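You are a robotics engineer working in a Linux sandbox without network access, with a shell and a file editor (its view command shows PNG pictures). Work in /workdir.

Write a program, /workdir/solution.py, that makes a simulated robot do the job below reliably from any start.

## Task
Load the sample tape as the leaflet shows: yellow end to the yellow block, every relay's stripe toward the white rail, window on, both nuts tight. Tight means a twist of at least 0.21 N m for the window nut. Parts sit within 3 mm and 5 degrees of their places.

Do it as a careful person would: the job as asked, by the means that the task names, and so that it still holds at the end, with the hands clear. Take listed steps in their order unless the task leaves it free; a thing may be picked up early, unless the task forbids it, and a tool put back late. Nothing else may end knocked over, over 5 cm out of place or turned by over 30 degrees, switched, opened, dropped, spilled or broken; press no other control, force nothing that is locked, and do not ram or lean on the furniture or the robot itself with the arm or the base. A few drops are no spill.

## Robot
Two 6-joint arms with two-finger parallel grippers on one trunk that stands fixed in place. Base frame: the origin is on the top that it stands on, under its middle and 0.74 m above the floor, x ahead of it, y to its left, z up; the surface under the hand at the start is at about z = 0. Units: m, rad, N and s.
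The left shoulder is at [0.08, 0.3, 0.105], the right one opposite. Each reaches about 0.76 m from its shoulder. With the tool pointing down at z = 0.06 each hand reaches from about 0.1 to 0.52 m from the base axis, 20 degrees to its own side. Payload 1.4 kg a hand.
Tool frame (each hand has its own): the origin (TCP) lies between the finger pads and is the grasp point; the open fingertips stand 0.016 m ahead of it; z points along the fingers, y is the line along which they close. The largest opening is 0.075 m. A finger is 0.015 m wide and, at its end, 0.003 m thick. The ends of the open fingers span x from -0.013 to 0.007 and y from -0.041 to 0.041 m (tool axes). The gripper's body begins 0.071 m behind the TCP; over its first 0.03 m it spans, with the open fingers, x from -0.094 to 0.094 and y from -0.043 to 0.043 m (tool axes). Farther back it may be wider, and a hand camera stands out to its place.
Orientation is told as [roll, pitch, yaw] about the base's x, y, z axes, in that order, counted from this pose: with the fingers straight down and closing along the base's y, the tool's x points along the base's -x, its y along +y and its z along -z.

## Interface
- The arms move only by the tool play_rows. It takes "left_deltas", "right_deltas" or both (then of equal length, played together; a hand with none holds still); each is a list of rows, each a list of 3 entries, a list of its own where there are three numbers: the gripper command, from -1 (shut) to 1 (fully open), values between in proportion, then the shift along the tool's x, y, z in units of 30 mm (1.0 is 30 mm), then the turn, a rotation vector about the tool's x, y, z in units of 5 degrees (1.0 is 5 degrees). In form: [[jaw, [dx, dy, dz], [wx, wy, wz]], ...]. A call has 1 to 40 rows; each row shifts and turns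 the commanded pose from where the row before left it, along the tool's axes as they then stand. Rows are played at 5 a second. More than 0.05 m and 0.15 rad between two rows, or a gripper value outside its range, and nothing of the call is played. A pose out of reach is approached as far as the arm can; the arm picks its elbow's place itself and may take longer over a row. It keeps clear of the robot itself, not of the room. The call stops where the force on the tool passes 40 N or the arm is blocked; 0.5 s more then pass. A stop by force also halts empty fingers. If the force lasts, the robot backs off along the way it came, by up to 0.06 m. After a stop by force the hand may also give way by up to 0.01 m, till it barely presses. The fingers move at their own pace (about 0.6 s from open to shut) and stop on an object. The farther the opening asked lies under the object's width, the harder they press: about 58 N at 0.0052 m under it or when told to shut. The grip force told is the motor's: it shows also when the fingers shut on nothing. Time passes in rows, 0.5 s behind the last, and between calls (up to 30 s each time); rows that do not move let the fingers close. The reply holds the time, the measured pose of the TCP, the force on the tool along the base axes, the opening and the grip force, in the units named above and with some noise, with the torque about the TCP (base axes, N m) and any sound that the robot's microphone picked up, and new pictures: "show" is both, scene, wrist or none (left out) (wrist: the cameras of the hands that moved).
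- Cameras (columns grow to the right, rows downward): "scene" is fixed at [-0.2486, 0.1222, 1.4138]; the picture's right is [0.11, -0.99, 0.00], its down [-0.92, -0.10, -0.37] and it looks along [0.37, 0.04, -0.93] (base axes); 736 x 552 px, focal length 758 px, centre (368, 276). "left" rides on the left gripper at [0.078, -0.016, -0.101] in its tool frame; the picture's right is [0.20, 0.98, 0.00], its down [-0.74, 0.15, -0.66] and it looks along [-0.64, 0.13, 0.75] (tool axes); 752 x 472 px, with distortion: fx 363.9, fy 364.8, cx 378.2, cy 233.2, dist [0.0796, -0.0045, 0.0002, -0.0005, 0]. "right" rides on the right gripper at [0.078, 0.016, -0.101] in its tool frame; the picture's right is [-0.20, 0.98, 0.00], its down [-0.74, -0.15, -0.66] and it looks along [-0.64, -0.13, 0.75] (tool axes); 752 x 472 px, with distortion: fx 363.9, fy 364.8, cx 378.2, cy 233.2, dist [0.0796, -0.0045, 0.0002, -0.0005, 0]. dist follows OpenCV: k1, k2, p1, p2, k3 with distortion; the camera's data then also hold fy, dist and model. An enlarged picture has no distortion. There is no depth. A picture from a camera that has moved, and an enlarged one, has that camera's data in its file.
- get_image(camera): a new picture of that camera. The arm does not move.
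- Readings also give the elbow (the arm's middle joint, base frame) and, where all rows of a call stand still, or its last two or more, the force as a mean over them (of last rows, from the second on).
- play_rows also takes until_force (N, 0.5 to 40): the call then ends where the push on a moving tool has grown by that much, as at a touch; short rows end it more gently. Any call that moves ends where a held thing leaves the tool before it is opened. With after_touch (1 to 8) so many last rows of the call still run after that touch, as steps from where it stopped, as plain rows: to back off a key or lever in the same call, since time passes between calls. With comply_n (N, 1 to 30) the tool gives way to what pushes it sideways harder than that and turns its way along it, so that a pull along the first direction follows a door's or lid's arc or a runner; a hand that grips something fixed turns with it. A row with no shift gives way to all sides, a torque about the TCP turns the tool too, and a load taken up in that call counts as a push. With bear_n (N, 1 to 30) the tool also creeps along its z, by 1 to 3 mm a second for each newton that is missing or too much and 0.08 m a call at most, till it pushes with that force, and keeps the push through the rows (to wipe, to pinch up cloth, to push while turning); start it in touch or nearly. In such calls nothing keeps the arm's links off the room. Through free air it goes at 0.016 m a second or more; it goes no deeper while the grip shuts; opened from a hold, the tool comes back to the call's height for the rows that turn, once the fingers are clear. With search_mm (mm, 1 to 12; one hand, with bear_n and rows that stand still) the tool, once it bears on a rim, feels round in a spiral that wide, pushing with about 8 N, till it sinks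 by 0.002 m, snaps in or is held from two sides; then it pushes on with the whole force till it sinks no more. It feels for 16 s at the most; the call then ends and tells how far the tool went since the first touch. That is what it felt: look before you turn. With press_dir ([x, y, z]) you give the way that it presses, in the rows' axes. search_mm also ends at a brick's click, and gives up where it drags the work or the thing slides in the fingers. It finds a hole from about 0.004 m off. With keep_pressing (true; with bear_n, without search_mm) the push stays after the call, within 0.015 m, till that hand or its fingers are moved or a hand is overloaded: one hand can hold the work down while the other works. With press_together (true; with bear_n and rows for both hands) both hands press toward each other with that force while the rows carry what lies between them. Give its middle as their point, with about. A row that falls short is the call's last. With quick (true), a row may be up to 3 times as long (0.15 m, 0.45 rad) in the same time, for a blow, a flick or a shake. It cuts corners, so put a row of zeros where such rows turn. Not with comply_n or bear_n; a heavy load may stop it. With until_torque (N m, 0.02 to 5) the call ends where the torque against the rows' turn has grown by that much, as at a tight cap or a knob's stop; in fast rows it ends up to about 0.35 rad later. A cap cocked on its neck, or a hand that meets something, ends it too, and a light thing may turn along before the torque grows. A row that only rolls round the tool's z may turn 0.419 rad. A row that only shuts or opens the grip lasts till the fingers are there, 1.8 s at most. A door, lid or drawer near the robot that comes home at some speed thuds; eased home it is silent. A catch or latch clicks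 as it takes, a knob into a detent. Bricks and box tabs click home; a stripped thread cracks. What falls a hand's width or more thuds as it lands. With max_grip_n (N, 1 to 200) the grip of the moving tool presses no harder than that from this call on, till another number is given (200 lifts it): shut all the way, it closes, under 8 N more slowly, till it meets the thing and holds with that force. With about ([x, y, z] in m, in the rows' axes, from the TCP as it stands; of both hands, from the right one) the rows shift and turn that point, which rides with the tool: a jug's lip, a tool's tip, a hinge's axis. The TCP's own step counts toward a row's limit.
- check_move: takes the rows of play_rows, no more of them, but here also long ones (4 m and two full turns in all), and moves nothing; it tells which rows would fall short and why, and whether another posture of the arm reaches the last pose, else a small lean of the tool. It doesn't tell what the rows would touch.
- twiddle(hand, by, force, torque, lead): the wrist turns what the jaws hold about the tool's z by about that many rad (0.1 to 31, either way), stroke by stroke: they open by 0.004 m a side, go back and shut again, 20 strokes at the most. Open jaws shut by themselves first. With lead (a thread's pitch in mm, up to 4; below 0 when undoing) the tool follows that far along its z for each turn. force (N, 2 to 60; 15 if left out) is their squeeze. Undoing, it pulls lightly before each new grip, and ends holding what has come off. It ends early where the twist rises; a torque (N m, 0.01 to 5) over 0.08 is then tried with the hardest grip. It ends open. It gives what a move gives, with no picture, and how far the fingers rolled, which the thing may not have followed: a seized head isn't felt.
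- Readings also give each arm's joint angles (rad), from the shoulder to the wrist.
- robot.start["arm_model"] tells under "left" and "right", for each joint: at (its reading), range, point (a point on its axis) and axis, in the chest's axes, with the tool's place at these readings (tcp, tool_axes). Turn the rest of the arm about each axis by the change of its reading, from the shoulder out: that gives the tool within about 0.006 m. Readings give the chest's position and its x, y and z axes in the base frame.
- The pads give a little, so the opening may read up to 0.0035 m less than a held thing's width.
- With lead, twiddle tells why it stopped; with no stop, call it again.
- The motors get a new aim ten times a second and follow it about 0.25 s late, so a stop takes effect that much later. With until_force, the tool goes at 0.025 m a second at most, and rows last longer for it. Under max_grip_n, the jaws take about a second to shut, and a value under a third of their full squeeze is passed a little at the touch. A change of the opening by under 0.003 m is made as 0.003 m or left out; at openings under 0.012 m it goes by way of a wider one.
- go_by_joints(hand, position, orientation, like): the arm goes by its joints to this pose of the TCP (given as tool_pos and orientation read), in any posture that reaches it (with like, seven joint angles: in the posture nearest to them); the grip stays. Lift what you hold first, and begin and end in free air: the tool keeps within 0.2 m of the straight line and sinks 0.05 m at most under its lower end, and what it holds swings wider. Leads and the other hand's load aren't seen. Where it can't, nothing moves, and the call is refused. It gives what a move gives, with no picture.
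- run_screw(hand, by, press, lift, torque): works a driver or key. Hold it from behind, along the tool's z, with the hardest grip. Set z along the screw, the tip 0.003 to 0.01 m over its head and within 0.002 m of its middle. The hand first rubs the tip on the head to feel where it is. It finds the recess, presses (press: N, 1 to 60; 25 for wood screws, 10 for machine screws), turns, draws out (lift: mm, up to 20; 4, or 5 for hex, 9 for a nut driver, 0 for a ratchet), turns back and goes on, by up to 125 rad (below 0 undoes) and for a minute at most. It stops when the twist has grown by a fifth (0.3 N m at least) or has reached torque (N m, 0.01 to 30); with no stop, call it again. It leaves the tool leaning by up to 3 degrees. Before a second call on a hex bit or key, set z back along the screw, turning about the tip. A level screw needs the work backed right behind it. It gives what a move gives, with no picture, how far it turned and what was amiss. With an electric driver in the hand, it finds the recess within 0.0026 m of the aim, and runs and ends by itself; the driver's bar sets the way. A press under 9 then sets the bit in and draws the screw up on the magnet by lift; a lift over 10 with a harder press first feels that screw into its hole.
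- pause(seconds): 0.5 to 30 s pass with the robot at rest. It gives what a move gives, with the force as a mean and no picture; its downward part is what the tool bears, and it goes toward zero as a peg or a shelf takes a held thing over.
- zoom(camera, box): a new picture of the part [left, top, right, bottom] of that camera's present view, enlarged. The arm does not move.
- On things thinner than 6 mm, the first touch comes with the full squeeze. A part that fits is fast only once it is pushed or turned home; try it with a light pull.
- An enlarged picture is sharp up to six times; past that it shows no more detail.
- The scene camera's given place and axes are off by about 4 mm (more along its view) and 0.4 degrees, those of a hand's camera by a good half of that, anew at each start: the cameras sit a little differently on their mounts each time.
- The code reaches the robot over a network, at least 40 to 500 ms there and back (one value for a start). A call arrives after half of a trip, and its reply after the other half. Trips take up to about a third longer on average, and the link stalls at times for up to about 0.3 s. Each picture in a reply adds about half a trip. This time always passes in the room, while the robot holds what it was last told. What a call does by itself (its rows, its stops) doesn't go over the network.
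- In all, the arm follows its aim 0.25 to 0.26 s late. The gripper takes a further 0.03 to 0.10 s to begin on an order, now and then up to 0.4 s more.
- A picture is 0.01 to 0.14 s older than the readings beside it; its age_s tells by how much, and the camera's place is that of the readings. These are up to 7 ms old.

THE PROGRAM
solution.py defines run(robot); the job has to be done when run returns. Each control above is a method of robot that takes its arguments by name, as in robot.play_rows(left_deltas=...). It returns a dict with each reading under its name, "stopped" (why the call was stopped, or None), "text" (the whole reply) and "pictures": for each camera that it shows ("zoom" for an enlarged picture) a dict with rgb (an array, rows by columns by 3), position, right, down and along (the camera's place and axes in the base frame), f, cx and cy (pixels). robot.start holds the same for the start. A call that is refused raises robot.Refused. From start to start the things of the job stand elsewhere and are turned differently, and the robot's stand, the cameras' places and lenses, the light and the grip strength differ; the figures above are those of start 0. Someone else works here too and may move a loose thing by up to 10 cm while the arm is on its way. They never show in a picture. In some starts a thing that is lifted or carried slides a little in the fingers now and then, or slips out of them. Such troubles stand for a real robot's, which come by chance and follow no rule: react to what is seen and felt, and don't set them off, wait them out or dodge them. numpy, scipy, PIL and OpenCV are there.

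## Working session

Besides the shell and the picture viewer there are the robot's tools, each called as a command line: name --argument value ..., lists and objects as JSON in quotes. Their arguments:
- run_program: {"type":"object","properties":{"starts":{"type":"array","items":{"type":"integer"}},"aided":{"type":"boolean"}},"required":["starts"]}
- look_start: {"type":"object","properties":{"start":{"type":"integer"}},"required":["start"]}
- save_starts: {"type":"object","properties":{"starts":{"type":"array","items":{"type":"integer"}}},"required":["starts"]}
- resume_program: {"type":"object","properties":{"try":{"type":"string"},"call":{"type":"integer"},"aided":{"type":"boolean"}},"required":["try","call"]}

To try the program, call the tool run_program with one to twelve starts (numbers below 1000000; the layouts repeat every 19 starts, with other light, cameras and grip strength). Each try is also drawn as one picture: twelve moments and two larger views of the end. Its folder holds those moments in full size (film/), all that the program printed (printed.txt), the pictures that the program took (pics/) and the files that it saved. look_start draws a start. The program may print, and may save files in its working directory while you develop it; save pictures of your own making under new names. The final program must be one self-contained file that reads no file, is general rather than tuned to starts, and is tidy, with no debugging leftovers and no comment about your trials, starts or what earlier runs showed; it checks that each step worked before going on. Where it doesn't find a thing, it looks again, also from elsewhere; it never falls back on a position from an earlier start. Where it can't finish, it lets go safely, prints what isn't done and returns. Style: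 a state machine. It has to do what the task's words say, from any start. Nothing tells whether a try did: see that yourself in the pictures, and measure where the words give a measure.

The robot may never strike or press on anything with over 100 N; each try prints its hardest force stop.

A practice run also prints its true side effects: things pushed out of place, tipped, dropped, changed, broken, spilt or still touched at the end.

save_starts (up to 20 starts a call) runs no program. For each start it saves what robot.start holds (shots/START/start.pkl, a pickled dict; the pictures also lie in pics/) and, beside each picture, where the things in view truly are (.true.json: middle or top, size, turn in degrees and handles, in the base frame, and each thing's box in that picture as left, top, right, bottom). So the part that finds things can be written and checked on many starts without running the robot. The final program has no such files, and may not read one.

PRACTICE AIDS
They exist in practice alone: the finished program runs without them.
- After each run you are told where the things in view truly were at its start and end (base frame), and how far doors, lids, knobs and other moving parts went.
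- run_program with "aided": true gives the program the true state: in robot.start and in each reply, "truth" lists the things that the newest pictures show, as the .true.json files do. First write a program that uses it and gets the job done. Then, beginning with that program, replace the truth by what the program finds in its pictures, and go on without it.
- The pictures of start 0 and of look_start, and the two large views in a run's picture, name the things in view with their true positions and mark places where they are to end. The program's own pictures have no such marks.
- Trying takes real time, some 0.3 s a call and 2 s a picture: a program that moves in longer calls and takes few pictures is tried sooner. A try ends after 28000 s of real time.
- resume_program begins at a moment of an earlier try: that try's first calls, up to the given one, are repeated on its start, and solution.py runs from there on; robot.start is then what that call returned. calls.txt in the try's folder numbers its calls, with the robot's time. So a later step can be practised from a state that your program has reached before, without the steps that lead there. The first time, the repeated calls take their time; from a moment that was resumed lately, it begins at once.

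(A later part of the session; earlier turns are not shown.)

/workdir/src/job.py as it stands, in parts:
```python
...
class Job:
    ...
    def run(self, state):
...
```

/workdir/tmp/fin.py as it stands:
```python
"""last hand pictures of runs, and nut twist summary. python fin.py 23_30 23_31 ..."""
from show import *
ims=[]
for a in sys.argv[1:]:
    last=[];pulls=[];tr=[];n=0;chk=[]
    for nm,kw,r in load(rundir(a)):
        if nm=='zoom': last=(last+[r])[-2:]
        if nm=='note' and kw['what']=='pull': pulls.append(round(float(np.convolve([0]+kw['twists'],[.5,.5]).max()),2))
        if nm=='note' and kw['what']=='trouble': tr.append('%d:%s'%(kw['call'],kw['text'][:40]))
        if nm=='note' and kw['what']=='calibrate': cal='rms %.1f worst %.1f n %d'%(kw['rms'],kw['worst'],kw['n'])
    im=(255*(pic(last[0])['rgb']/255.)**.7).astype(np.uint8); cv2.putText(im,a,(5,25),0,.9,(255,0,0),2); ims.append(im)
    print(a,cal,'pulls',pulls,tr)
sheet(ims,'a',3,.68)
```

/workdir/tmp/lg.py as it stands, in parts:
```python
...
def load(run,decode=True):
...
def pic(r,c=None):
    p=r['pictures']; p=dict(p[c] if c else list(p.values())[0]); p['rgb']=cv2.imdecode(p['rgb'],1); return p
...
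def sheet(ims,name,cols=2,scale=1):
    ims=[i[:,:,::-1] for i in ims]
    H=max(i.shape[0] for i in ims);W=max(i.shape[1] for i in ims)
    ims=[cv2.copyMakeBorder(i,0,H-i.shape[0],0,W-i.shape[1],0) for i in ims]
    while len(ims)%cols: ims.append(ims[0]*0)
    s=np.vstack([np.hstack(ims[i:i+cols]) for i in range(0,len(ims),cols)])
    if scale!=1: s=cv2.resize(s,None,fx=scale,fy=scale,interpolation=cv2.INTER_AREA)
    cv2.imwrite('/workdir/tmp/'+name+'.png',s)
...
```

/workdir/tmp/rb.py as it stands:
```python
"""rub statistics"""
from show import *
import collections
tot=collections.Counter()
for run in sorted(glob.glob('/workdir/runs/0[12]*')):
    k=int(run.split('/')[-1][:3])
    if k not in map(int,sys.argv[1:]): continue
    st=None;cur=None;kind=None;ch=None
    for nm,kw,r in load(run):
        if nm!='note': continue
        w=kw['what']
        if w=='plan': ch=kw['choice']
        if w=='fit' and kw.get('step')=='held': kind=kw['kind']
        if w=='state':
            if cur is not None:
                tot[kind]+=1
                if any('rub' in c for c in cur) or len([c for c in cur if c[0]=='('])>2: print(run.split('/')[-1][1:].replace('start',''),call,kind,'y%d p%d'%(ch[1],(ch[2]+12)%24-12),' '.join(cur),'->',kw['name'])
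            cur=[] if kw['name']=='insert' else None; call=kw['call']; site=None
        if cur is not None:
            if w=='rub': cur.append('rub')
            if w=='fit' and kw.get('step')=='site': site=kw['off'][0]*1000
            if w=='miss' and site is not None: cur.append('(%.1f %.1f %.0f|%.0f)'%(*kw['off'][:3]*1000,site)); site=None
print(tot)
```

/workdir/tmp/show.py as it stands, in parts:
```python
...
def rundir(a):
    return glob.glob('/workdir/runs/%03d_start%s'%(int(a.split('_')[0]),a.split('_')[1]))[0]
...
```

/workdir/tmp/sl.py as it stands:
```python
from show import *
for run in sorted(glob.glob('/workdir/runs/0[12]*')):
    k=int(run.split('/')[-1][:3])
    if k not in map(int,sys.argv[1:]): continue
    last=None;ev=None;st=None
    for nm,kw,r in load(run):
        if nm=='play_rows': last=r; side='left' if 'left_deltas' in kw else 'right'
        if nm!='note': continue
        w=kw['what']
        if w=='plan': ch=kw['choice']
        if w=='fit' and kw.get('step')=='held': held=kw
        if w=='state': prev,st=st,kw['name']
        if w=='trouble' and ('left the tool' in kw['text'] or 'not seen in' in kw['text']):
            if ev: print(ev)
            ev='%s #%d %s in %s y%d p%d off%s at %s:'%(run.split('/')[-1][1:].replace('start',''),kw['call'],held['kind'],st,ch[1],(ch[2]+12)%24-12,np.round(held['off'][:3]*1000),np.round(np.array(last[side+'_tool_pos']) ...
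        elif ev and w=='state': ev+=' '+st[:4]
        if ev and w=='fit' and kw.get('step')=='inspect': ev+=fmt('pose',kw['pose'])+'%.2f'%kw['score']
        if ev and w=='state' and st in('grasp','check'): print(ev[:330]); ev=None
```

run_program --starts '[59,62,63,45,56,48]' --aided false

```text
start 59: the program ran to its end; ended at 1332 s after 873 calls; force stops 0; side effects: none; picture: runs/026_start59/film.png
truly, at the start (base frame, m): tape jig middle [0.29, 0.13, 0.029], turned -90.0 degrees; carrier strip middle [0.173, 0.416, 0.011], turned -81.0 degrees; relay middle [0.205, 0.115, 0.009], turned 68.0 degrees; relay middle [0.553, -0.238, 0.009], turned -26.0 degrees; relay middle [0.192, -0.248, 0.008], turned 40.0 degrees; relay middle [0.285, -0.279, 0.017], turned -6.0 degrees; relay middle [0.21, -0.018, 0.008], turned 85.0 degrees; relay middle [0.355, -0.147, 0.017], turned -96.0 degrees; relay middle [0.355, -0.213, 0.017], turned -168.0 degrees; relay middle [0.407, -0.305, 0.017], turned -134.0 degrees; jig window middle [0.389, 0.445, 0.021], turned -87.0 degrees; window nut middle [0.14, -0.135, 0.009], turned -60.0 degrees; window nut middle [0.297, -0.156, 0.017], turned -46.0 degrees; relay kit board middle [0.345, -0.18, 0.004], turned -90.0 degrees; window kit board middle [0.324, 0.465, 0.004], turned -77.0 degrees; leaflet middle [0.596, 0.118, 0.133], turned -90.0 degrees
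truly, at the end (base frame, m): tape jig middle [0.29, 0.13, 0.029], turned -90.0 degrees; carrier strip middle [0.29, 0.13, 0.027], turned -90.0 degrees; relay middle [0.291, 0.214, 0.027], turned -91.0 degrees; relay middle [0.29, 0.047, 0.027], turned -90.0 degrees; relay middle [0.29, 0.118, 0.027], turned -90.0 degrees; relay middle [0.29, 0.095, 0.027], turned -90.0 degrees; relay middle [0.29, 0.191, 0.027], turned -91.0 degrees; relay middle [0.291, 0.167, 0.027], turned -90.0 degrees; relay middle [0.29, 0.143, 0.027], turned -90.0 degrees; relay middle [0.29, 0.071, 0.027], turned -90.0 degrees; jig window middle [0.29, 0.13, 0.05], turned -90.0 degrees; window nut middle [0.29, 0.008, 0.051], turned 46.0 degrees; window nut middle [0.29, 0.252, 0.051], turned -93.0 degrees; window kit board middle [0.324, 0.465, 0.004], turned -77.0 degrees; relay kit board middle [0.345, -0.18, 0.004], turned -90.0 degrees; anti-static t-shirt middle [0.602, 0.573, 0.044], its own corners (two of the hem, then the upper outer ends) [[0.508, 0.564, 0.004], [0.613, 0.592, 0.002], [0.521, 0.443, 0.012], [0.532, 0.632, 0.001]], the middle of its top edge [0.712, 0.54, 0.005], 12% lying open
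Trying again after this: relay 8 does not go into its place
The tape is loaded, the window is on and both nuts are tight.

start 62: the program ran to its end; ended at 1675 s after 1020 calls; force stops 0; side effects: none; picture: runs/026_start62/film.png
truly, at the start (base frame, m): tape jig middle [0.28, 0.239, 0.029], turned -91.0 degrees; carrier strip middle [0.281, 0.516, 0.019], turned -107.0 degrees; relay middle [0.25, 0.059, 0.017], turned -93.0 degrees; relay middle [0.175, -0.208, 0.013], turned 73.0 degrees; relay middle [0.493, -0.209, 0.009], turned -26.0 degrees; relay middle [0.259, -0.178, 0.017], turned -9.0 degrees; relay middle [0.379, 0.18, 0.009], turned -95.0 degrees; relay middle [0.337, -0.05, 0.017], turned -99.0 degrees; relay middle [0.333, -0.116, 0.017], turned -171.0 degrees; relay middle [0.467, -0.034, 0.014], turned -54.0 degrees; jig window middle [0.424, 0.59, 0.021], turned -105.0 degrees; window nut middle [0.407, -0.236, 0.013], turned 159.0 degrees; window nut middle [0.335, -0.171, 0.017], turned -43.0 degrees; leaflet middle [0.604, 0.244, 0.133], turned -90.0 degrees; relay kit board middle [0.325, -0.083, 0.004], turned -93.0 degrees; window kit board middle [0.346, 0.542, 0.004], turned -91.0 degrees
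truly, at the end (base frame, m): tape jig middle [0.28, 0.239, 0.029], turned -91.0 degrees; carrier strip middle [0.28, 0.239, 0.027], turned -91.0 degrees; relay middle [0.28, 0.323, 0.027], turned -91.0 degrees; relay middle [0.28, 0.203, 0.027], turned -90.0 degrees; relay middle [0.279, 0.179, 0.027], turned -92.0 degrees; relay middle [0.279, 0.227, 0.027], turned -91.0 degrees; relay middle [0.279, 0.155, 0.027], turned -91.0 degrees; relay middle [0.28, 0.299, 0.027], turned -90.0 degrees; relay middle [0.28, 0.251, 0.027], turned -90.0 degrees; relay middle [0.28, 0.274, 0.027], turned -90.0 degrees; jig window middle [0.28, 0.24, 0.05], turned -91.0 degrees; window nut middle [0.278, 0.117, 0.051], turned 139.0 degrees; window nut middle [0.281, 0.361, 0.051], turned 1.0 degrees; window kit board middle [0.346, 0.542, 0.004], turned -91.0 degrees; leaflet middle [0.604, 0.244, 0.133], turned -90.0 degrees; relay kit board middle [0.325, -0.083, 0.004], turned -93.0 degrees
Trying again after this: left arm: stopped in row 4 (left hand): the held thing left the tool; the commanded pose is now the measured one
Trying again after this: left arm: stopped in row 5 (left hand): the held thing left the tool; the commanded pose is now the measured one
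Trying again after this: right arm: stopped in row 16 (right hand): the held thing left the tool; the commanded pose is now the measured one
Trying again after this: left arm: stopped in row 6 (left hand): the held thing left the tool; the commanded pose is now the measured one
The tape is loaded, the window is on and both nuts are tight.

start 63: the program ran to its end; ended at 1266 s after 699 calls; force stops 0; side effects: none; picture: runs/026_start63/film.png
truly, at the start (base frame, m): tape jig middle [0.296, 0.093, 0.029], turned -89.0 degrees; carrier strip middle [0.33, 0.499, 0.019], turned -53.0 degrees; relay middle [0.381, 0.154, 0.009], turned -24.0 degrees; relay middle [0.453, -0.247, 0.017], turned -3.0 degrees; relay middle [0.501, -0.272, 0.009], turned -60.0 degrees; relay middle [0.271, -0.328, 0.017], turned -7.0 degrees; relay middle [0.222, 0.112, 0.009], turned 9.0 degrees; relay middle [0.344, -0.197, 0.017], turned -97.0 degrees; relay middle [0.342, -0.263, 0.017], turned -169.0 degrees; relay middle [0.264, -0.413, 0.009], turned -5.0 degrees; jig window middle [0.2, 0.41, 0.019], turned -88.0 degrees; window nut middle [0.441, -0.344, 0.017], turned 40.0 degrees; window nut middle [0.176, -0.207, 0.009], turned -101.0 degrees; relay kit board middle [0.333, -0.23, 0.004], turned -91.0 degrees; window kit board middle [0.335, 0.414, 0.004], turned -86.0 degrees; leaflet middle [0.615, 0.078, 0.133], turned -90.0 degrees
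truly, at the end (base frame, m): tape jig middle [0.296, 0.093, 0.029], turned -89.0 degrees; carrier strip middle [0.295, 0.092, 0.027], turned -89.0 degrees; relay middle [0.294, 0.153, 0.027], turned -89.0 degrees; relay middle [0.295, 0.08, 0.027], turned -90.0 degrees; relay middle [0.296, 0.056, 0.027], turned -89.0 degrees; relay middle [0.296, 0.032, 0.027], turned -89.0 degrees; relay middle [0.294, 0.177, 0.027], turned -91.0 degrees; relay middle [0.295, 0.128, 0.027], turned -89.0 degrees; relay middle [0.295, 0.104, 0.027], turned -90.0 degrees; relay middle [0.297, 0.008, 0.027], turned -89.0 degrees; jig window middle [0.295, 0.092, 0.05], turned 91.0 degrees; window nut middle [0.297, -0.029, 0.051], turned -124.0 degrees; window nut middle [0.294, 0.215, 0.051], turned -165.0 degrees; window kit board middle [0.335, 0.414, 0.004], turned -86.0 degrees; relay kit board middle [0.333, -0.23, 0.004], turned -91.0 degrees; anti-static t-shirt middle [0.602, 0.523, 0.044], its own corners (two of the hem, then the upper outer ends) [[0.508, 0.514, 0.004], [0.613, 0.542, 0.002], [0.521, 0.393, 0.012], [0.532, 0.582, 0.001]], the middle of its top edge [0.712, 0.49, 0.005], 12% lying open
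The tape is loaded, the window is on and both nuts are tight.

start 45: the program ran to its end; ended at 1332 s after 750 calls; force stops 0; side effects: none; picture: runs/026_start45/film.png
truly, at the start (base frame, m): tape jig middle [0.271, 0.239, 0.029], turned -85.0 degrees; carrier strip middle [0.423, 0.483, 0.019], turned 83.0 degrees; relay middle [0.193, 0.016, 0.013], turned 134.0 degrees; relay middle [0.46, -0.05, 0.017], turned 101.0 degrees; relay middle [0.217, -0.089, 0.017], turned 119.0 degrees; relay middle [0.271, -0.174, 0.017], turned -7.0 degrees; relay middle [0.413, 0.027, 0.017], turned 53.0 degrees; relay middle [0.343, -0.043, 0.017], turned -97.0 degrees; relay middle [0.342, -0.109, 0.017], turned -169.0 degrees; relay middle [0.376, -0.249, 0.009], turned -137.0 degrees; jig window middle [0.34, 0.631, 0.021], turned 90.0 degrees; window nut middle [0.193, -0.174, 0.013], turned 118.0 degrees; window nut middle [0.257, -0.023, 0.017], turned -29.0 degrees; leaflet middle [0.59, 0.257, 0.133], turned -93.0 degrees; relay kit board middle [0.333, -0.076, 0.004], turned -91.0 degrees; window kit board middle [0.323, 0.559, 0.004], turned -90.0 degrees
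truly, at the end (base frame, m): tape jig middle [0.271, 0.239, 0.029], turned -85.0 degrees; carrier strip middle [0.271, 0.238, 0.027], turned -85.0 degrees; relay middle [0.272, 0.226, 0.027], turned -82.0 degrees; relay middle [0.269, 0.25, 0.027], turned -86.0 degrees; relay middle [0.277, 0.178, 0.027], turned -85.0 degrees; relay middle [0.265, 0.298, 0.027], turned -85.0 degrees; relay middle [0.268, 0.274, 0.027], turned -85.0 degrees; relay middle [0.274, 0.203, 0.027], turned -84.0 degrees; relay middle [0.278, 0.155, 0.027], turned -84.0 degrees; jig window middle [0.271, 0.239, 0.05], turned 95.0 degrees; window nut middle [0.282, 0.117, 0.051], turned 58.0 degrees; window kit board middle [0.323, 0.559, 0.004], turned -90.0 degrees; leaflet middle [0.59, 0.257, 0.133], turned -93.0 degrees; relay kit board middle [0.333, -0.076, 0.004], turned -91.0 degrees
The tape is loaded, the window is on and both nuts are tight.

start 56: the program ran to its end; ended at 1461 s after 808 calls; force stops 0; side effects: none; picture: runs/026_start56/film.png
truly, at the start (base frame, m): tape jig middle [0.314, 0.226, 0.029], turned -97.0 degrees; carrier strip middle [0.191, 0.486, 0.019], turned 27.0 degrees; relay middle [0.423, 0.174, 0.009], turned 171.0 degrees; relay middle [0.22, -0.057, 0.017], turned 43.0 degrees; relay middle [0.314, -0.239, 0.008], turned -58.0 degrees; relay middle [0.285, -0.179, 0.017], turned -6.0 degrees; relay middle [0.215, 0.168, 0.009], turned 56.0 degrees; relay middle [0.355, -0.047, 0.017], turned -96.0 degrees; relay middle [0.355, -0.113, 0.017], turned -168.0 degrees; relay middle [0.553, -0.147, 0.009], turned -64.0 degrees; jig window middle [0.291, 0.621, 0.021], turned 173.0 degrees; window nut middle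 [0.428, -0.18, 0.017], turned 75.0 degrees; window nut middle [0.517, -0.101, 0.009], turned -3.0 degrees; leaflet middle [0.601, 0.21, 0.133], turned -93.0 degrees; relay kit board middle [0.345, -0.08, 0.004], turned -90.0 degrees; window kit board middle [0.311, 0.546, 0.004], turned -97.0 degrees
truly, at the end (base frame, m): tape jig middle [0.314, 0.226, 0.029], turned -97.0 degrees; carrier strip middle [0.314, 0.226, 0.027], turned -97.0 degrees; relay middle [0.322, 0.286, 0.027], turned -97.0 degrees; relay middle [0.316, 0.239, 0.027], turned -97.0 degrees; relay middle [0.303, 0.143, 0.027], turned -98.0 degrees; relay middle [0.31, 0.19, 0.027], turned -99.0 degrees; relay middle [0.324, 0.309, 0.027], turned -97.0 degrees; relay middle [0.319, 0.262, 0.027], turned -99.0 degrees; relay middle [0.313, 0.215, 0.027], turned -97.0 degrees; relay middle [0.306, 0.167, 0.027], turned -97.0 degrees; jig window middle [0.314, 0.226, 0.05], turned 83.0 degrees; window nut middle [0.298, 0.105, 0.051], turned 143.0 degrees; window nut middle [0.329, 0.347, 0.051], turned 122.0 degrees; window kit board middle [0.311, 0.546, 0.004], turned -97.0 degrees; leaflet middle [0.601, 0.21, 0.133], turned -93.0 degrees; relay kit board middle [0.345, -0.08, 0.004], turned -90.0 degrees
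The tape is loaded, the window is on and both nuts are tight.

start 48: the program ran to its end; ended at 1210 s after 775 calls; force stops 0; side effects: none; picture: runs/026_start48/film.png
truly, at the start (base frame, m): tape jig middle [0.262, -0.129, 0.029], turned -91.0 degrees; carrier strip middle [0.155, 0.073, 0.017], turned 171.0 degrees; relay middle [0.397, -0.266, 0.009], turned -97.0 degrees; relay middle [0.327, -0.548, 0.017], turned -135.0 degrees; relay middle [0.432, -0.336, 0.008], turned -109.0 degrees; relay middle [0.225, -0.531, 0.017], turned -4.0 degrees; relay middle [0.402, -0.133, 0.009], turned -89.0 degrees; relay middle [0.291, -0.397, 0.017], turned -94.0 degrees; relay middle [0.293, -0.463, 0.017], turned -166.0 degrees; relay middle [0.168, -0.62, 0.009], turned -78.0 degrees; jig window middle [0.388, 0.26, 0.021], turned -91.0 degrees; window nut middle [0.072, -0.588, 0.009], turned 87.0 degrees; window nut middle [0.142, -0.426, 0.01], turned -147.0 degrees; anti-static t-shirt middle [0.552, 0.323, 0.044], its own corners (two of the hem, then the upper outer ends) [[0.458, 0.314, 0.004], [0.563, 0.342, 0.002], [0.471, 0.193, 0.012], [0.482, 0.382, 0.001]], the middle of its top edge [0.662, 0.29, 0.005], 12% lying open; window kit board middle [0.304, 0.178, 0.004], turned -90.0 degrees; relay kit board middle [0.282, -0.43, 0.004], turned -88.0 degrees
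truly, at the end (base frame, m): tape jig middle [0.261, -0.129, 0.029], turned -91.0 degrees; carrier strip middle [0.262, -0.129, 0.027], turned -91.0 degrees; relay middle [0.261, -0.189, 0.027], turned -90.0 degrees; relay middle [0.262, -0.166, 0.027], turned -91.0 degrees; relay middle [0.261, -0.214, 0.027], turned -91.0 degrees; jig window middle [0.261, -0.13, 0.05], turned -91.0 degrees; window nut middle [0.26, -0.251, 0.051], turned 100.0 degrees; relay kit board middle [0.282, -0.43, 0.004], turned -88.0 degrees; window kit board middle [0.304, 0.178, 0.004], turned -90.0 degrees; anti-static t-shirt middle [0.552, 0.323, 0.044], its own corners (two of the hem, then the upper outer ends) [[0.458, 0.314, 0.004], [0.563, 0.342, 0.002], [0.471, 0.193, 0.012], [0.482, 0.382, 0.001]], the middle of its top edge [0.662, 0.29, 0.005], 12% lying open; shielding bag middle [0.36, 0.67, 0.065]; leaflet middle [0.55, -0.12, 0.133], turned -90.0 degrees
truly, parts that move: heat sealer arm turns from 0 (shut) to 22 (open) degrees: -0 at the start, -0 to -0 on the way, -0 at the end
Trying again after this: the relay is not between the fingers
The tape is loaded, the window is on and both nuts are tight.
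```

```bash
cd /workdir/tmp; python fin.py 26_59 26_62 26_63 26_45 26_56 26_48 | cut -c1-150; python sl.py 26; python rb.py 26 | cut -c1-260; cat > fin3.py <<'EOF'
"""last strip check and both last nut checks"""
from show import *
ims=[]
for a in sys.argv[1:]:
    last=[None];keep={};nuts=[]
    for nm,kw,r in load(rundir(a)):
        if nm=='zoom': last=[last[-1],r]
        if nm=='note' and kw['what']=='fit' and kw.get('step')=='check':
            if kw['kind']=='STRIP': keep['s']=last[1]
            if kw['kind']=='NUT': keep['n%d'%(kw['pose'][1,3]*1000//100)]=last[0]
    for r in list(keep.values())[:3]:
        im=(255*(pic(r)['rgb']/255.)**.7).astype(np.uint8); cv2.putText(im,a,(5,25),0,.9,(255,0,0),2); ims.append(im)
sheet(ims,'a',3,.6)
EOF
python fin3.py 26_45 26_48
```

```text
26_59 rms 1.0 worst 3.5 n 25 pulls [0.44, 0.42, 0.41, 0.43, 0.46] ['483:relay 8 does not go into its place']
26_62 rms 1.3 worst 9.1 n 24 pulls [0.45, 0.4, 0.43, 0.41, 0.45] ['123:left arm: stopped in row 4 (left hand): ', '197:left arm: stopped in row 5 (lef
26_63 rms 1.0 worst 4.3 n 26 pulls [0.48, 0.47] []
26_45 rms 1.1 worst 5.9 n 24 pulls [0.45, 0.46] []
26_56 rms 1.1 worst 6.1 n 26 pulls [0.45, 0.54, 0.46] []
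26_48 rms 1.2 worst 6.0 n 26 pulls [0.44, 0.49, 0.52] ['199:the relay is not between the fingers']
26_62 #123 RELAY in bring y0 p0 off[ 2.  0.  0.] at [ 372.  222.  113.]: reco sear insp(360 75 10 y159 t90)0.88 choo chec
26_62 #197 RELAY in set_down y0 p-4 off[ 3.  1.  5.] at [ 346.   22.  133.]: reco sear insp(388 -8 14 y3 t90)0.79 choo chec
26_62 #411 RELAY in set_down y3 p1 off[-0.  0. -1.] at [ 247. -153.  175.]: reco sear insp(281 -70 15 y-140 t90)0.76 choo chec
26_62 #458 RELAY in bring y1 p0 off[ 1. -0. -3.] at [ 175.   24.  105.]: reco sear insp(145 23 12 y-152 t90)0.81 choo chec
26_45 383 RELAY y1 p-1 (0.0 -1.1 26|-0) rub (0.7 1.9 22|-1) (-1.0 1.4 23|-0) (0.5 0.6 14|-1) -> choose
26_48 297 RELAY y1 p-1 (-0.7 0.2 24|0) rub (-0.2 -0.1 22|1) (0.3 2.9 23|1) rub (-0.0 1.1 20|0) (1.3 0.5 23|-1) (-0.2 0.0 14|-1) -> choose
26_48 356 RELAY y2 p0 (0.4 0.8 25|-1) rub (-1.8 -1.3 20|1) (1.1 -0.4 26|0) (1.4 0.9 15|-1) -> choose
26_56 276 RELAY y1 p-2 (-0.1 0.4 24|0) rub (1.5 2.8 22|-0) (-0.7 4.6 22|0) rub (0.5 2.7 20|0) (-0.4 0.5 24|0) (-0.3 0.2 14|0) -> choose
26_59 286 RELAY y2 p-1 (0.1 -1.5 25|1) rub (-0.0 0.8 18|-1) (0.1 0.1 23|-1) (0.5 -0.1 17|-1) -> choose
26_63 272 RELAY y1 p-1 (0.1 -1.3 24|1) rub (-1.6 1.0 20|1) (1.6 -0.2 23|0) rub (-3.1 2.4 20|1) (2.4 -0.9 20|0) (0.9 0.0 13|-0) -> choose
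26_63 438 WINDOW y1 p-1 (0.1 -0.6 27|0) rub (0.2 0.5 15|-0) -> choose
Counter({'RELAY': 49, 'NUT': 12, 'STRIP': 6, 'WINDOW': 6})
```

View /workdir/tmp/a.png

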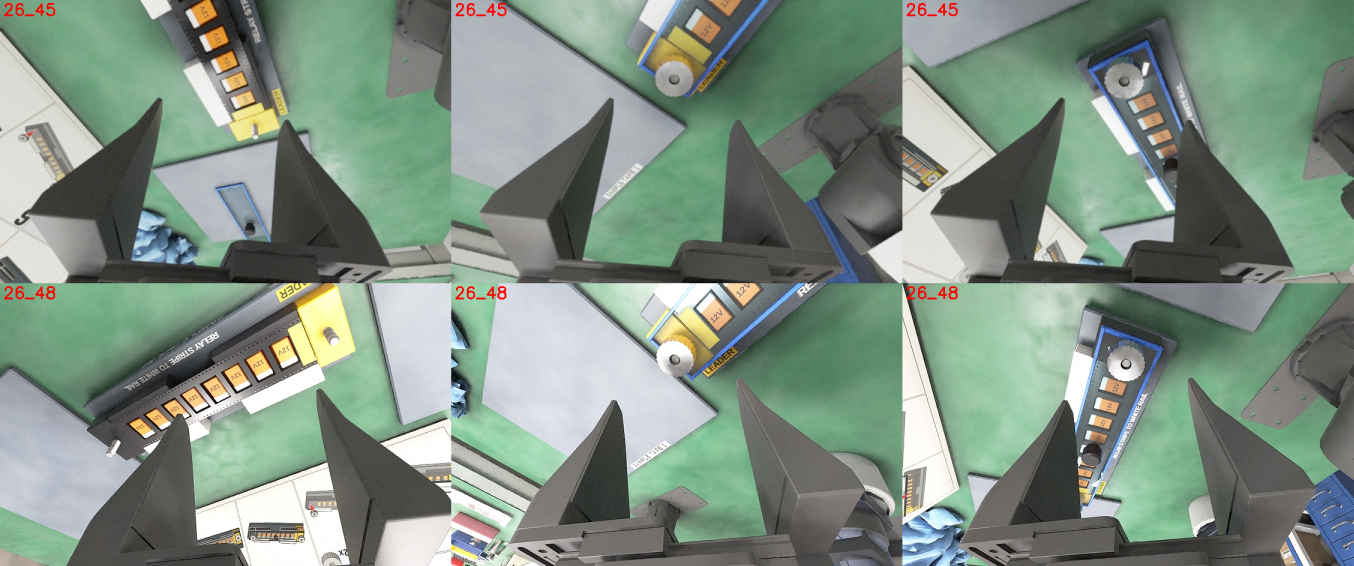

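```bash
cd /workdir/tmp; python show.py 26_48 184 215 | cut -c1-130; python show.py 26_59 465 484 | cut -c1-130; python show.py -p 26_48 189,192,204 3 .6
```

```text
184 332s  choose
184 332s  check
186 334s  JIG (269 -132 0 y-92 t0) score=0.78 wide
187 334s  STRIP (269 -132 16 y-92 t1) score=0.93 check off[-0.1 0.2 -0.3|-0.2 0.0 0.0] right_way=True
187 334s  choose
187 334s  check
189 337s  FILLED_JIG (267 -130 1 y-92 t1) score=0.81 wide
189 337s  STRIP (267 -131 17 y-92 t1) score=0.88 pockets off[-0.1 0.0 16.0|-0.0 -0.0 -0.1]
190 337s  RELAY (269 -72 30 y-91 t1) score=0.87 check off[1.6 -0.6 3.0|-0.4 0.4 1.3] right_way=True
190 337s  choose
190 337s  inspect
192 341s  RELAY (434 -344 7 y123 t90) score=0.79 inspect
192 341s  approach
192 341s plan right choice=(1, 0, 16) cost=5.41 rest(370 0 7 y90 t90)
194 347s  RELAY (431 -342 8 y-157 t90) score=0.78 approach
194 347s  grasp
196 350s step off[0.1 -3.6 -10.5|0.0 0.0 0.2] push=0.80
197 351s step off[1.0 -1.2 -2.6|0.0 0.0 0.4] push=0.90
198 352s step off[0.7 1.0 0.6|0.0 0.0 0.1] push=1.40
199 353s closed opening=0.0 width=24.0 off[-0.1 0.9 -1.2|0.1 0.3 -0.3]
199 353s trouble the relay is not between the fingers
199 353s  recover
201 355s  choose
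201 355s  check
203 359s  JIG (268 -131 0 y-92 t0) score=0.74 wide
204 359s  STRIP (268 -131 16 y-92 t0) score=0.88 check off[-0.1 0.2 -0.3|-0.1 0.0 0.0] right_way=True
204 359s  choose
204 359s  inspect
206 363s  RELAY (461 -338 16 y154 t102) score=0.00 inspect
206 363s  search
212 371s found relay things=[(np.float64(1.12), [0.441, -0.432, 0.013], 0), (np.float64(0.43), [0.441, -0.411, 0.013], 0), (np.flo
212 371s  inspect
214 387s  RELAY (443 -438 9 y173 t90) score=0.64 inspect
214 387s  approach
214 387s plan right choice=(1, 0, 17) cost=4.85 rest(170 -60 8 y59 t90)
466 724s  FILLED_JIG (281 129 0 y-90 t0) score=0.69 wide
466 724s  STRIP (281 129 16 y-91 t0) score=0.80 pockets off[-0.1 0.0 16.0|-0.0 0.0 -0.1]
467 724s  RELAY (280 71 30 y-91 t1) score=0.83 check off[-2.1 -0.2 3.2|-0.7 -0.4 -0.4] right_way=True
467 724s  choose
467 724s  inspect
470 732s  RELAY (540 -240 5 y-25 t0) score=0.73 inspect
470 732s  approach
470 732s plan right choice=(1, 1, 23) cost=0.51 rest=None
472 738s  RELAY (532 -241 -3 y-26 t1) score=0.67 approach
472 738s  grasp
474 741s step off[1.7 1.0 -9.2|0.0 0.0 -0.0] push=0.60
475 742s step off[0.2 1.2 -5.7|0.0 0.0 -0.0] push=0.30
476 743s step off[-0.9 0.2 -2.7|0.0 0.0 -0.2] push=1.60
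477 743s step off[-0.0 -0.1 0.8|0.0 0.0 -0.1] push=0.20
478 744s closed opening=15.0 width=15.0 off[0.5 1.2 -1.1|-0.2 -0.3 0.1]
480 746s  RELAY (533 -239 40 y-26 t1) score=0.87 held off[-4.9 0.7 -10.1|-0.3 0.1 -0.1]
480 746s  bring
482 752s  RELAY (330 44 79 y-91 t1) score=0.88 held off[-5.1 0.6 -9.8|-0.3 0.2 -0.1]
483 752s  FILLED_JIG (280 131 -0 y-90 t0) score=0.75 wide
483 752s  STRIP (280 131 16 y-90 t0) score=0.90 pockets off[-0.1 -0.1 16.0|-0.0 0.0 -0.2]
483 752s  insert
483 752s trouble relay 8 does not go into its place
483 752s  recover
483 752s  put_aside
484 754s  set_down
```

```bash
cd /workdir; cp -r src old/src_ctx9a; cd src; cat kin.py vis.py parts.py hand.py rec.py arm.py plan.py hunt.py job.py | grep -v '^ *LOG(' > /tmp/f.py; wc /tmp/f.py; for n in 120 125 130 135 140; do echo $n $(awk -v n=$n 'length>n' /tmp/f.py | wc -l); done; python -m pyflakes /tmp/f.py; python -c "import pycodestyle" ; python -c "import black"; awk 'length>132 {print FNR": "$0}' /tmp/f.py | cut -c1-60
```

```text
 1788 11672 91974 /tmp/f.py
120 84
125 48
130 22
135 7
140 5
590:         self.leeway = np.array([(y, p) for y in range(0
665:     return np.concatenate([np.eye(4)[None]] + [spin(aro
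734:         fit.score, fit.bonus = fit.score * ramp(support
755:     return [weights @ colours[:, WARM] / (weights.sum()
830: ERROR_SPREAD = np.r_[DEG * np.array([1, 1.2, 1.2, 2, 2,
856:         self.read = frame(Rotation.from_euler("xyz", re
899:                 rows.append([float(np.clip(2 * self.jaw
1074:                 off[mine] = inverse(jig_pose(x)) @ arm
1078:     x = least_squares(misfit, np.r_[np.concatenate([ar
1203:     return tuple(slice(max(index.min(initial=10 ** 6) 
1261:         fit = best_fit(picture, kind, [slid(picture, k
1395:         options = dict(others=self.beside(thing), lit=
1399:             fit = best_fit(picture, thing.kind, [fit.p
1466:         kind, others, slack = self.jig.kind, self.besi
python3.13: No module named pyflakes
Traceback (most recent call last):
  File "<string>", line 1, in <module>
    import pycodestyle
ModuleNotFoundError: No module named 'pycodestyle'
Traceback (most recent call last):
  File "<string>", line 1, in <module>
    import black
ModuleNotFoundError: No module named 'black'
```

```bash
cd /workdir/tmp; cat > same.py <<'EOF'
"""Feeds a logged run's replies to a program and checks that it makes the same calls. python same.py FILE RUN_START"""
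from lg import *
from show import rundir
import importlib.util,time
def flat(v):
    if isinstance(v,dict): return [x for k in sorted(v) for x in flat(v[k])]
    if isinstance(v,(list,tuple)): return [x for u in v for x in flat(u)]
    return [v]
class Echo:
    class Refused(Exception): pass
    def __init__(s,run):
        s.f=open(run+'/log.pkl','rb'); s.n=0; s.start=s.next()[2]
    def next(s):
        while True:
            n,kw,r=pickle.load(s.f)
            if n!='note':
                if r.get('pictures'): r['pictures']={c:pic(r,c) for c in r['pictures']}
                return n,kw,r
    def __getattr__(s,name):
        def call(**kw):
            n,k,r=s.next(); s.n+=1; a,b=flat(kw),flat(k)
            ok=n==name and len(a)==len(b) and all(x==y if isinstance(x,str) else abs(x-y)<2e-3 for x,y in zip(a,b))
            if not ok: print('DIFFERS at',s.n,name,n,str(kw)[:200],str(k)[:200]); sys.exit()
            return r
        return call
spec=importlib.util.spec_from_file_location('sol',sys.argv[1]); m=importlib.util.module_from_spec(spec); spec.loader.exec_module(m)
e=Echo(rundir(sys.argv[2])); t=time.time(); m.run(e); print(sys.argv[2],'same',e.n,'%.0fs'%(time.time()-t))
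EOF
cd ../src; for f in kin vis parts hand rec arm plan hunt; do grep -v '^ *LOG(' $f.py | awk -v f=$f 'length>120 {print f": "$0}'; done
```

```text
vis:     return np.array([cv2.GaussianBlur(cv2.dilate(layer, np.ones((spread, spread))), (0, 0), 0.8) for layer in layers], np.float32)
vis:         """How orange or yellow, how white, how black and how blue each pixel is. Glare pales orange; shade greys white."""
vis:         return cv2.merge([ramp((r - b) / (r + 15) + 0.1 * ramp(r, 170, 220), 0.27, 0.42) * ramp((r + 5) / (g + 5), 0.88, 0.98),
vis:                           (0.4 * ramp(least, 25, 45) + 0.6 * ramp(least, 90, 210)) * ramp(least / (most + 1), 0.7, 0.82),
vis:                           ramp(most, 90, 40), ramp((b - r) / (b + 15), 0.25, 0.45) * ramp((b + 5) / (g + 5), 1.05, 1.25)])
vis:             self.paints.append(np.r_[MM * (low + size * (np.array(cell) + 0.5) / counts), normal, colour, present, area])
vis:         self.solids.append((np.vstack([np.eye(3), -np.eye(3)]), MM * np.r_[np.maximum(low, high), -np.minimum(low, high)]))
vis:             self.rows.append(np.r_[MM * (np.array([x, y, z]) + radius * out), np.cross(EZ, out), normals[0], normals[1], 0, weight])
vis:         self.along = unit(picture.pixels(carry(self.seen, self.points + 1e-4 * shape.tangents[self.index])) - self.pixels)
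vis:         for k, (u, v), weight in zip(direction_index(self.across), ((self.pixels + 0.5) / shrink).astype(int), self.weight):
vis:     """The pose near a guess in which a shape's edges lie best on the edges in the pictures; its score goes from 0 to 1."""
vis:             views = [edges for edges in (Edges(picture, shape, pose, others) for picture in pictures) if len(edges.index) > 3]
vis:             slopes, weight = np.vstack([edges.slopes() for edges in views]), np.concatenate([edges.weight for edges in views])
vis:         self.score = float(weight @ (trust * np.exp(-0.5 * ((offset - slopes @ step) / (0.6 * reaches[-1])) ** 2)) / weight.sum())
parts: FACES = spin(np.array([EX, EX, EY, EY, EX, EX]), DEG * np.array([0, 180, 90, -90, 90, -90]))   # the ways to lie on a face
parts:         """Its grips, by yaw and pitch: their widths, the height of the fingertips in it when it is upright, and how far they
parts:         self.leeway = np.array([(y, p) for y in range(0, len(yaws), len(yaws) // twins) for p in ((0, 1, -1) if self.small else (0,))])
hand: # Sections of a finger in the tool's axes, in mm: z, x of the sloping edge, thickness. Its straight edge faces the camera.
rec:     return np.concatenate([np.eye(4)[None]] + [spin(around(np.arange(ways) * 2 * np.pi / ways), np.full(ways, a * DEG)) for a in angles])
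rec: RELAY_TURNS = (tilts((17, 34), 8)[:, None, None] @ spin(EZ, np.arange(24) * 15 * DEG)[:, None] @ FACES).reshape(-1, 4, 4)
rec:         known = length(pixels[..., None, :] - picture.project(known[picture.sees(known, others)])) < 4 * picture.scale(place)
rec:     templates = np.bincount(slots.ravel(), areas.ravel(), len(turns) * 3 * size * size).astype(np.float32).reshape(len(turns), -1)
rec:     """Poses of a nut near a place whose outlines lie best on the picture's edges: upright, overturned, leaning and on its rim."""
rec:     return picture.swung(pose, Edges(picture, kind.shape, pose, others).slide(reach * scale, max(2, int(round(scale))))[0])
rec:         fit.score, fit.bonus = fit.score * ramp(support / (areas.sum() + 10), -0.1, 0.65) * ramp(support, 0, 260), support / 1000 * (not taken)
rec:         fit.score *= ramp(fit.count, 50, 150) * (1 - ramp(kind.foot(fit.pose), 0.02, 0.04) * np.sin(lean(fit.pose)) ** 2 / 2)
rec:     """The best of the fits from several guesses. Near twin edges can hold a fit back, so it is also tried nearer and farther."""
rec:     return [weights @ colours[:, WARM] / (weights.sum() + 8) for weights in (areas * (STRIP.shape.present == end) for end in (1, 0))]
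rec:     fit = best_fit(picture, kind, guesses + [slid(picture, kind, thing.pose, reach, others) for reach in (2, 11, 22)], 3, others)
rec:         fit.pose = fit.pose @ spin(EZ, angle_about(axis, fit.pose[:3, 0], EX if abs(axis[2]) > 0.99 else np.cross(EZ, axis)))
arm: ERROR_SPREAD = np.r_[DEG * np.array([1, 1.2, 1.2, 2, 2, 3, 0.001, 0.1, 0.1, 0.3, 0.5, 0.5]), [2 * MM] * 3, [MM] * 3, [0.2 * DEG] * 3]
arm:         self.view, self.centre, self.f = np.array(lens["rgb"].shape[1::-1], float), np.array([lens["cx"], lens["cy"]]), lens["f"]
arm:         self.read = frame(Rotation.from_euler("xyz", reply[side + "_orientation"]).as_matrix() @ TOOL_DOWN, reply[side + "_tool_pos"])
arm:             load[..., k] = dot(rotate(links[k], kin.axes[k]), np.cross(moment - mass * carry(links[k], kin.points[k]), -9.81 * EZ))
arm:         return np.where((margin > 4 * DEG) & (np.abs(q[..., 0]) < 125 * DEG) & aloof, np.exp(-margin / (7 * DEG)), np.inf)
arm:         """Commands the tool through these poses, in the motors' terms, one row each. False if a rise of torque ends that."""
arm:                 rows.append([float(np.clip(2 * self.jaw / FULL_OPENING - 1, -1, 1)), (step[:3] / 0.03).tolist(), (step[3:] / (5 * DEG)).tolist()])
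arm:         count = 8 * max(length(moves[:, :3, 3]).max() / stride, Rotation.from_matrix(moves[:, :3, :3]).magnitude().max() / angle)
arm:                 self.take(self.robot.go_by_joints(hand=self.side, position=self.aim[:3, 3].tolist(), orientation=angles.tolist()))
arm:             q = np.clip(self.joints(shift(max(height - T[2, 3], 0) * EZ) @ T), self.kin.low + 5 * DEG, self.kin.high - 5 * DEG)
arm:             wanted = np.minimum(0.03, np.minimum(*(gap[k].min() + 0.3 * length(where - where[k]).max(1) for k in (0, -1))))
arm:         """Lowers the tool to a pose in short steps that also mend its place; False if it bears on something with the most
arm:         force allowed. Joints that keep their direction keep their lag, so it never goes up. Given the size of what it holds,
arm:         """Lowers the tool to a pose, and rubs in circles if what it holds catches on a rim; False if that stays caught."""
arm:         fit = best_of(Fit(pictures, shape, guess, (16, 12, 8, 6, 4, 3, 2), [4 * MM] * 3 + [0.25 * DEG] * 3) for guess in guesses)
arm:         """Joint angles at which the camera has a point in clear view, the camera's places, and how cramped each view is."""
arm:             np.arange(0, 360, 20) * DEG, np.arange(0, 360, 45) * DEG, np.array([0, 14, 28, 42]) * DEG, distances, (0, -0.45, 0.45)))
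arm:         eyes, spare, lowest = carry(T, self.mount[:3, 3]), self.spare(T), carry(T[:, None], self.outline()[0])[..., 2].min(1)
arm:                 off[mine] = inverse(jig_pose(x)) @ arm.true_pose(q[mine], ERROR_SPREAD * x[k * count:(k + 1) * count]) @ arm.mount @ seen[mine]
arm:         off = np.einsum("nij,nj->ni", whiten, np.hstack([off[:, :3, 3], Rotation.from_matrix(off[:, :3, :3]).as_rotvec()]))
arm:     x = least_squares(misfit, np.r_[np.concatenate([arm.errors / ERROR_SPREAD for arm in arms]), jig.place[:2], heading(jig.pose)], x_scale="jac").x
plan:     cost = np.where((tilt < 52 * DEG) & (np.abs(T[..., 2, 1]) < 0.6), kind.awkward + 0.8 * tilt ** 2 + T[..., 2, 1] ** 2, np.inf)
plan:             putting = HOP + reduce(np.minimum, (np.roll(holding, (-dy, -dp), (2, 3)) + TIPPED * abs(dp) for dy, dp in kind.leeway))
plan:     """A part's place in the jig or in the part of another seat. The part meets that from `entry` above its place, and is
plan:         self.rubs = MM * np.array([3.5] if kind is RELAY else [4, 6, 8])   # wide circles on a pocket's rim would drag the strip
plan:     relays = [Seat("relay %d" % (k + 1), RELAY, strip, ((k - 3.5) * POCKET_PITCH, 0, 0.0105), 0.0195, 0.0118) for k in range(8)]
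hunt:     return tuple(slice(max(index.min(initial=10 ** 6) - border, 0), index.max(initial=0) + border + 1) for index in np.nonzero(mask))
hunt:     weights = np.r_[np.minimum(shape.weight[rim], 1) / len(rim), 0.3 * (shape.present - 0.5) / members[field]].astype(np.float32)
hunt:     layers = np.pad(top_view(pictures, grid + (middle + kind.top) * EZ, others), ((0, 0), (border, border), (border, border)))
hunt:         fit = best_fit(picture, kind, [slid(picture, kind, guess @ spin(EZ, a * DEG), 50, others) for a in (-6, -3, 0, 3, 6)], 10, others)
hunt:     fits = [Fit(pictures, LEAFLET.shape, pose, (20, 14, 10, 7, 5), (0.02, 0.02, MM, 0.2 * DEG, 0.2 * DEG, 0.1), others=others)
hunt:     return [Thing(LEAFLET, fit.pose) for fit in sorted(fits, key=lambda fit: fit.score)[-1:] if fit.score > LEAFLET.belief]
hunt:         guesses += [(score - 0.1, pose) for score, pose in hunt(pictures, kind, BLOCK_TOP, room.things, count // 2, covered)]
hunt:         fit = recognise(picture, thing, picture.hiding(carry(thing.pose, 1.5 * kind.hull + 0.01 * unit(kind.hull)), room.things))
hunt:         views = sorted(pictures, key=lambda picture: length(picture.eye - thing.place) - 2 * picture.sees(hull, room.things).mean())
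```

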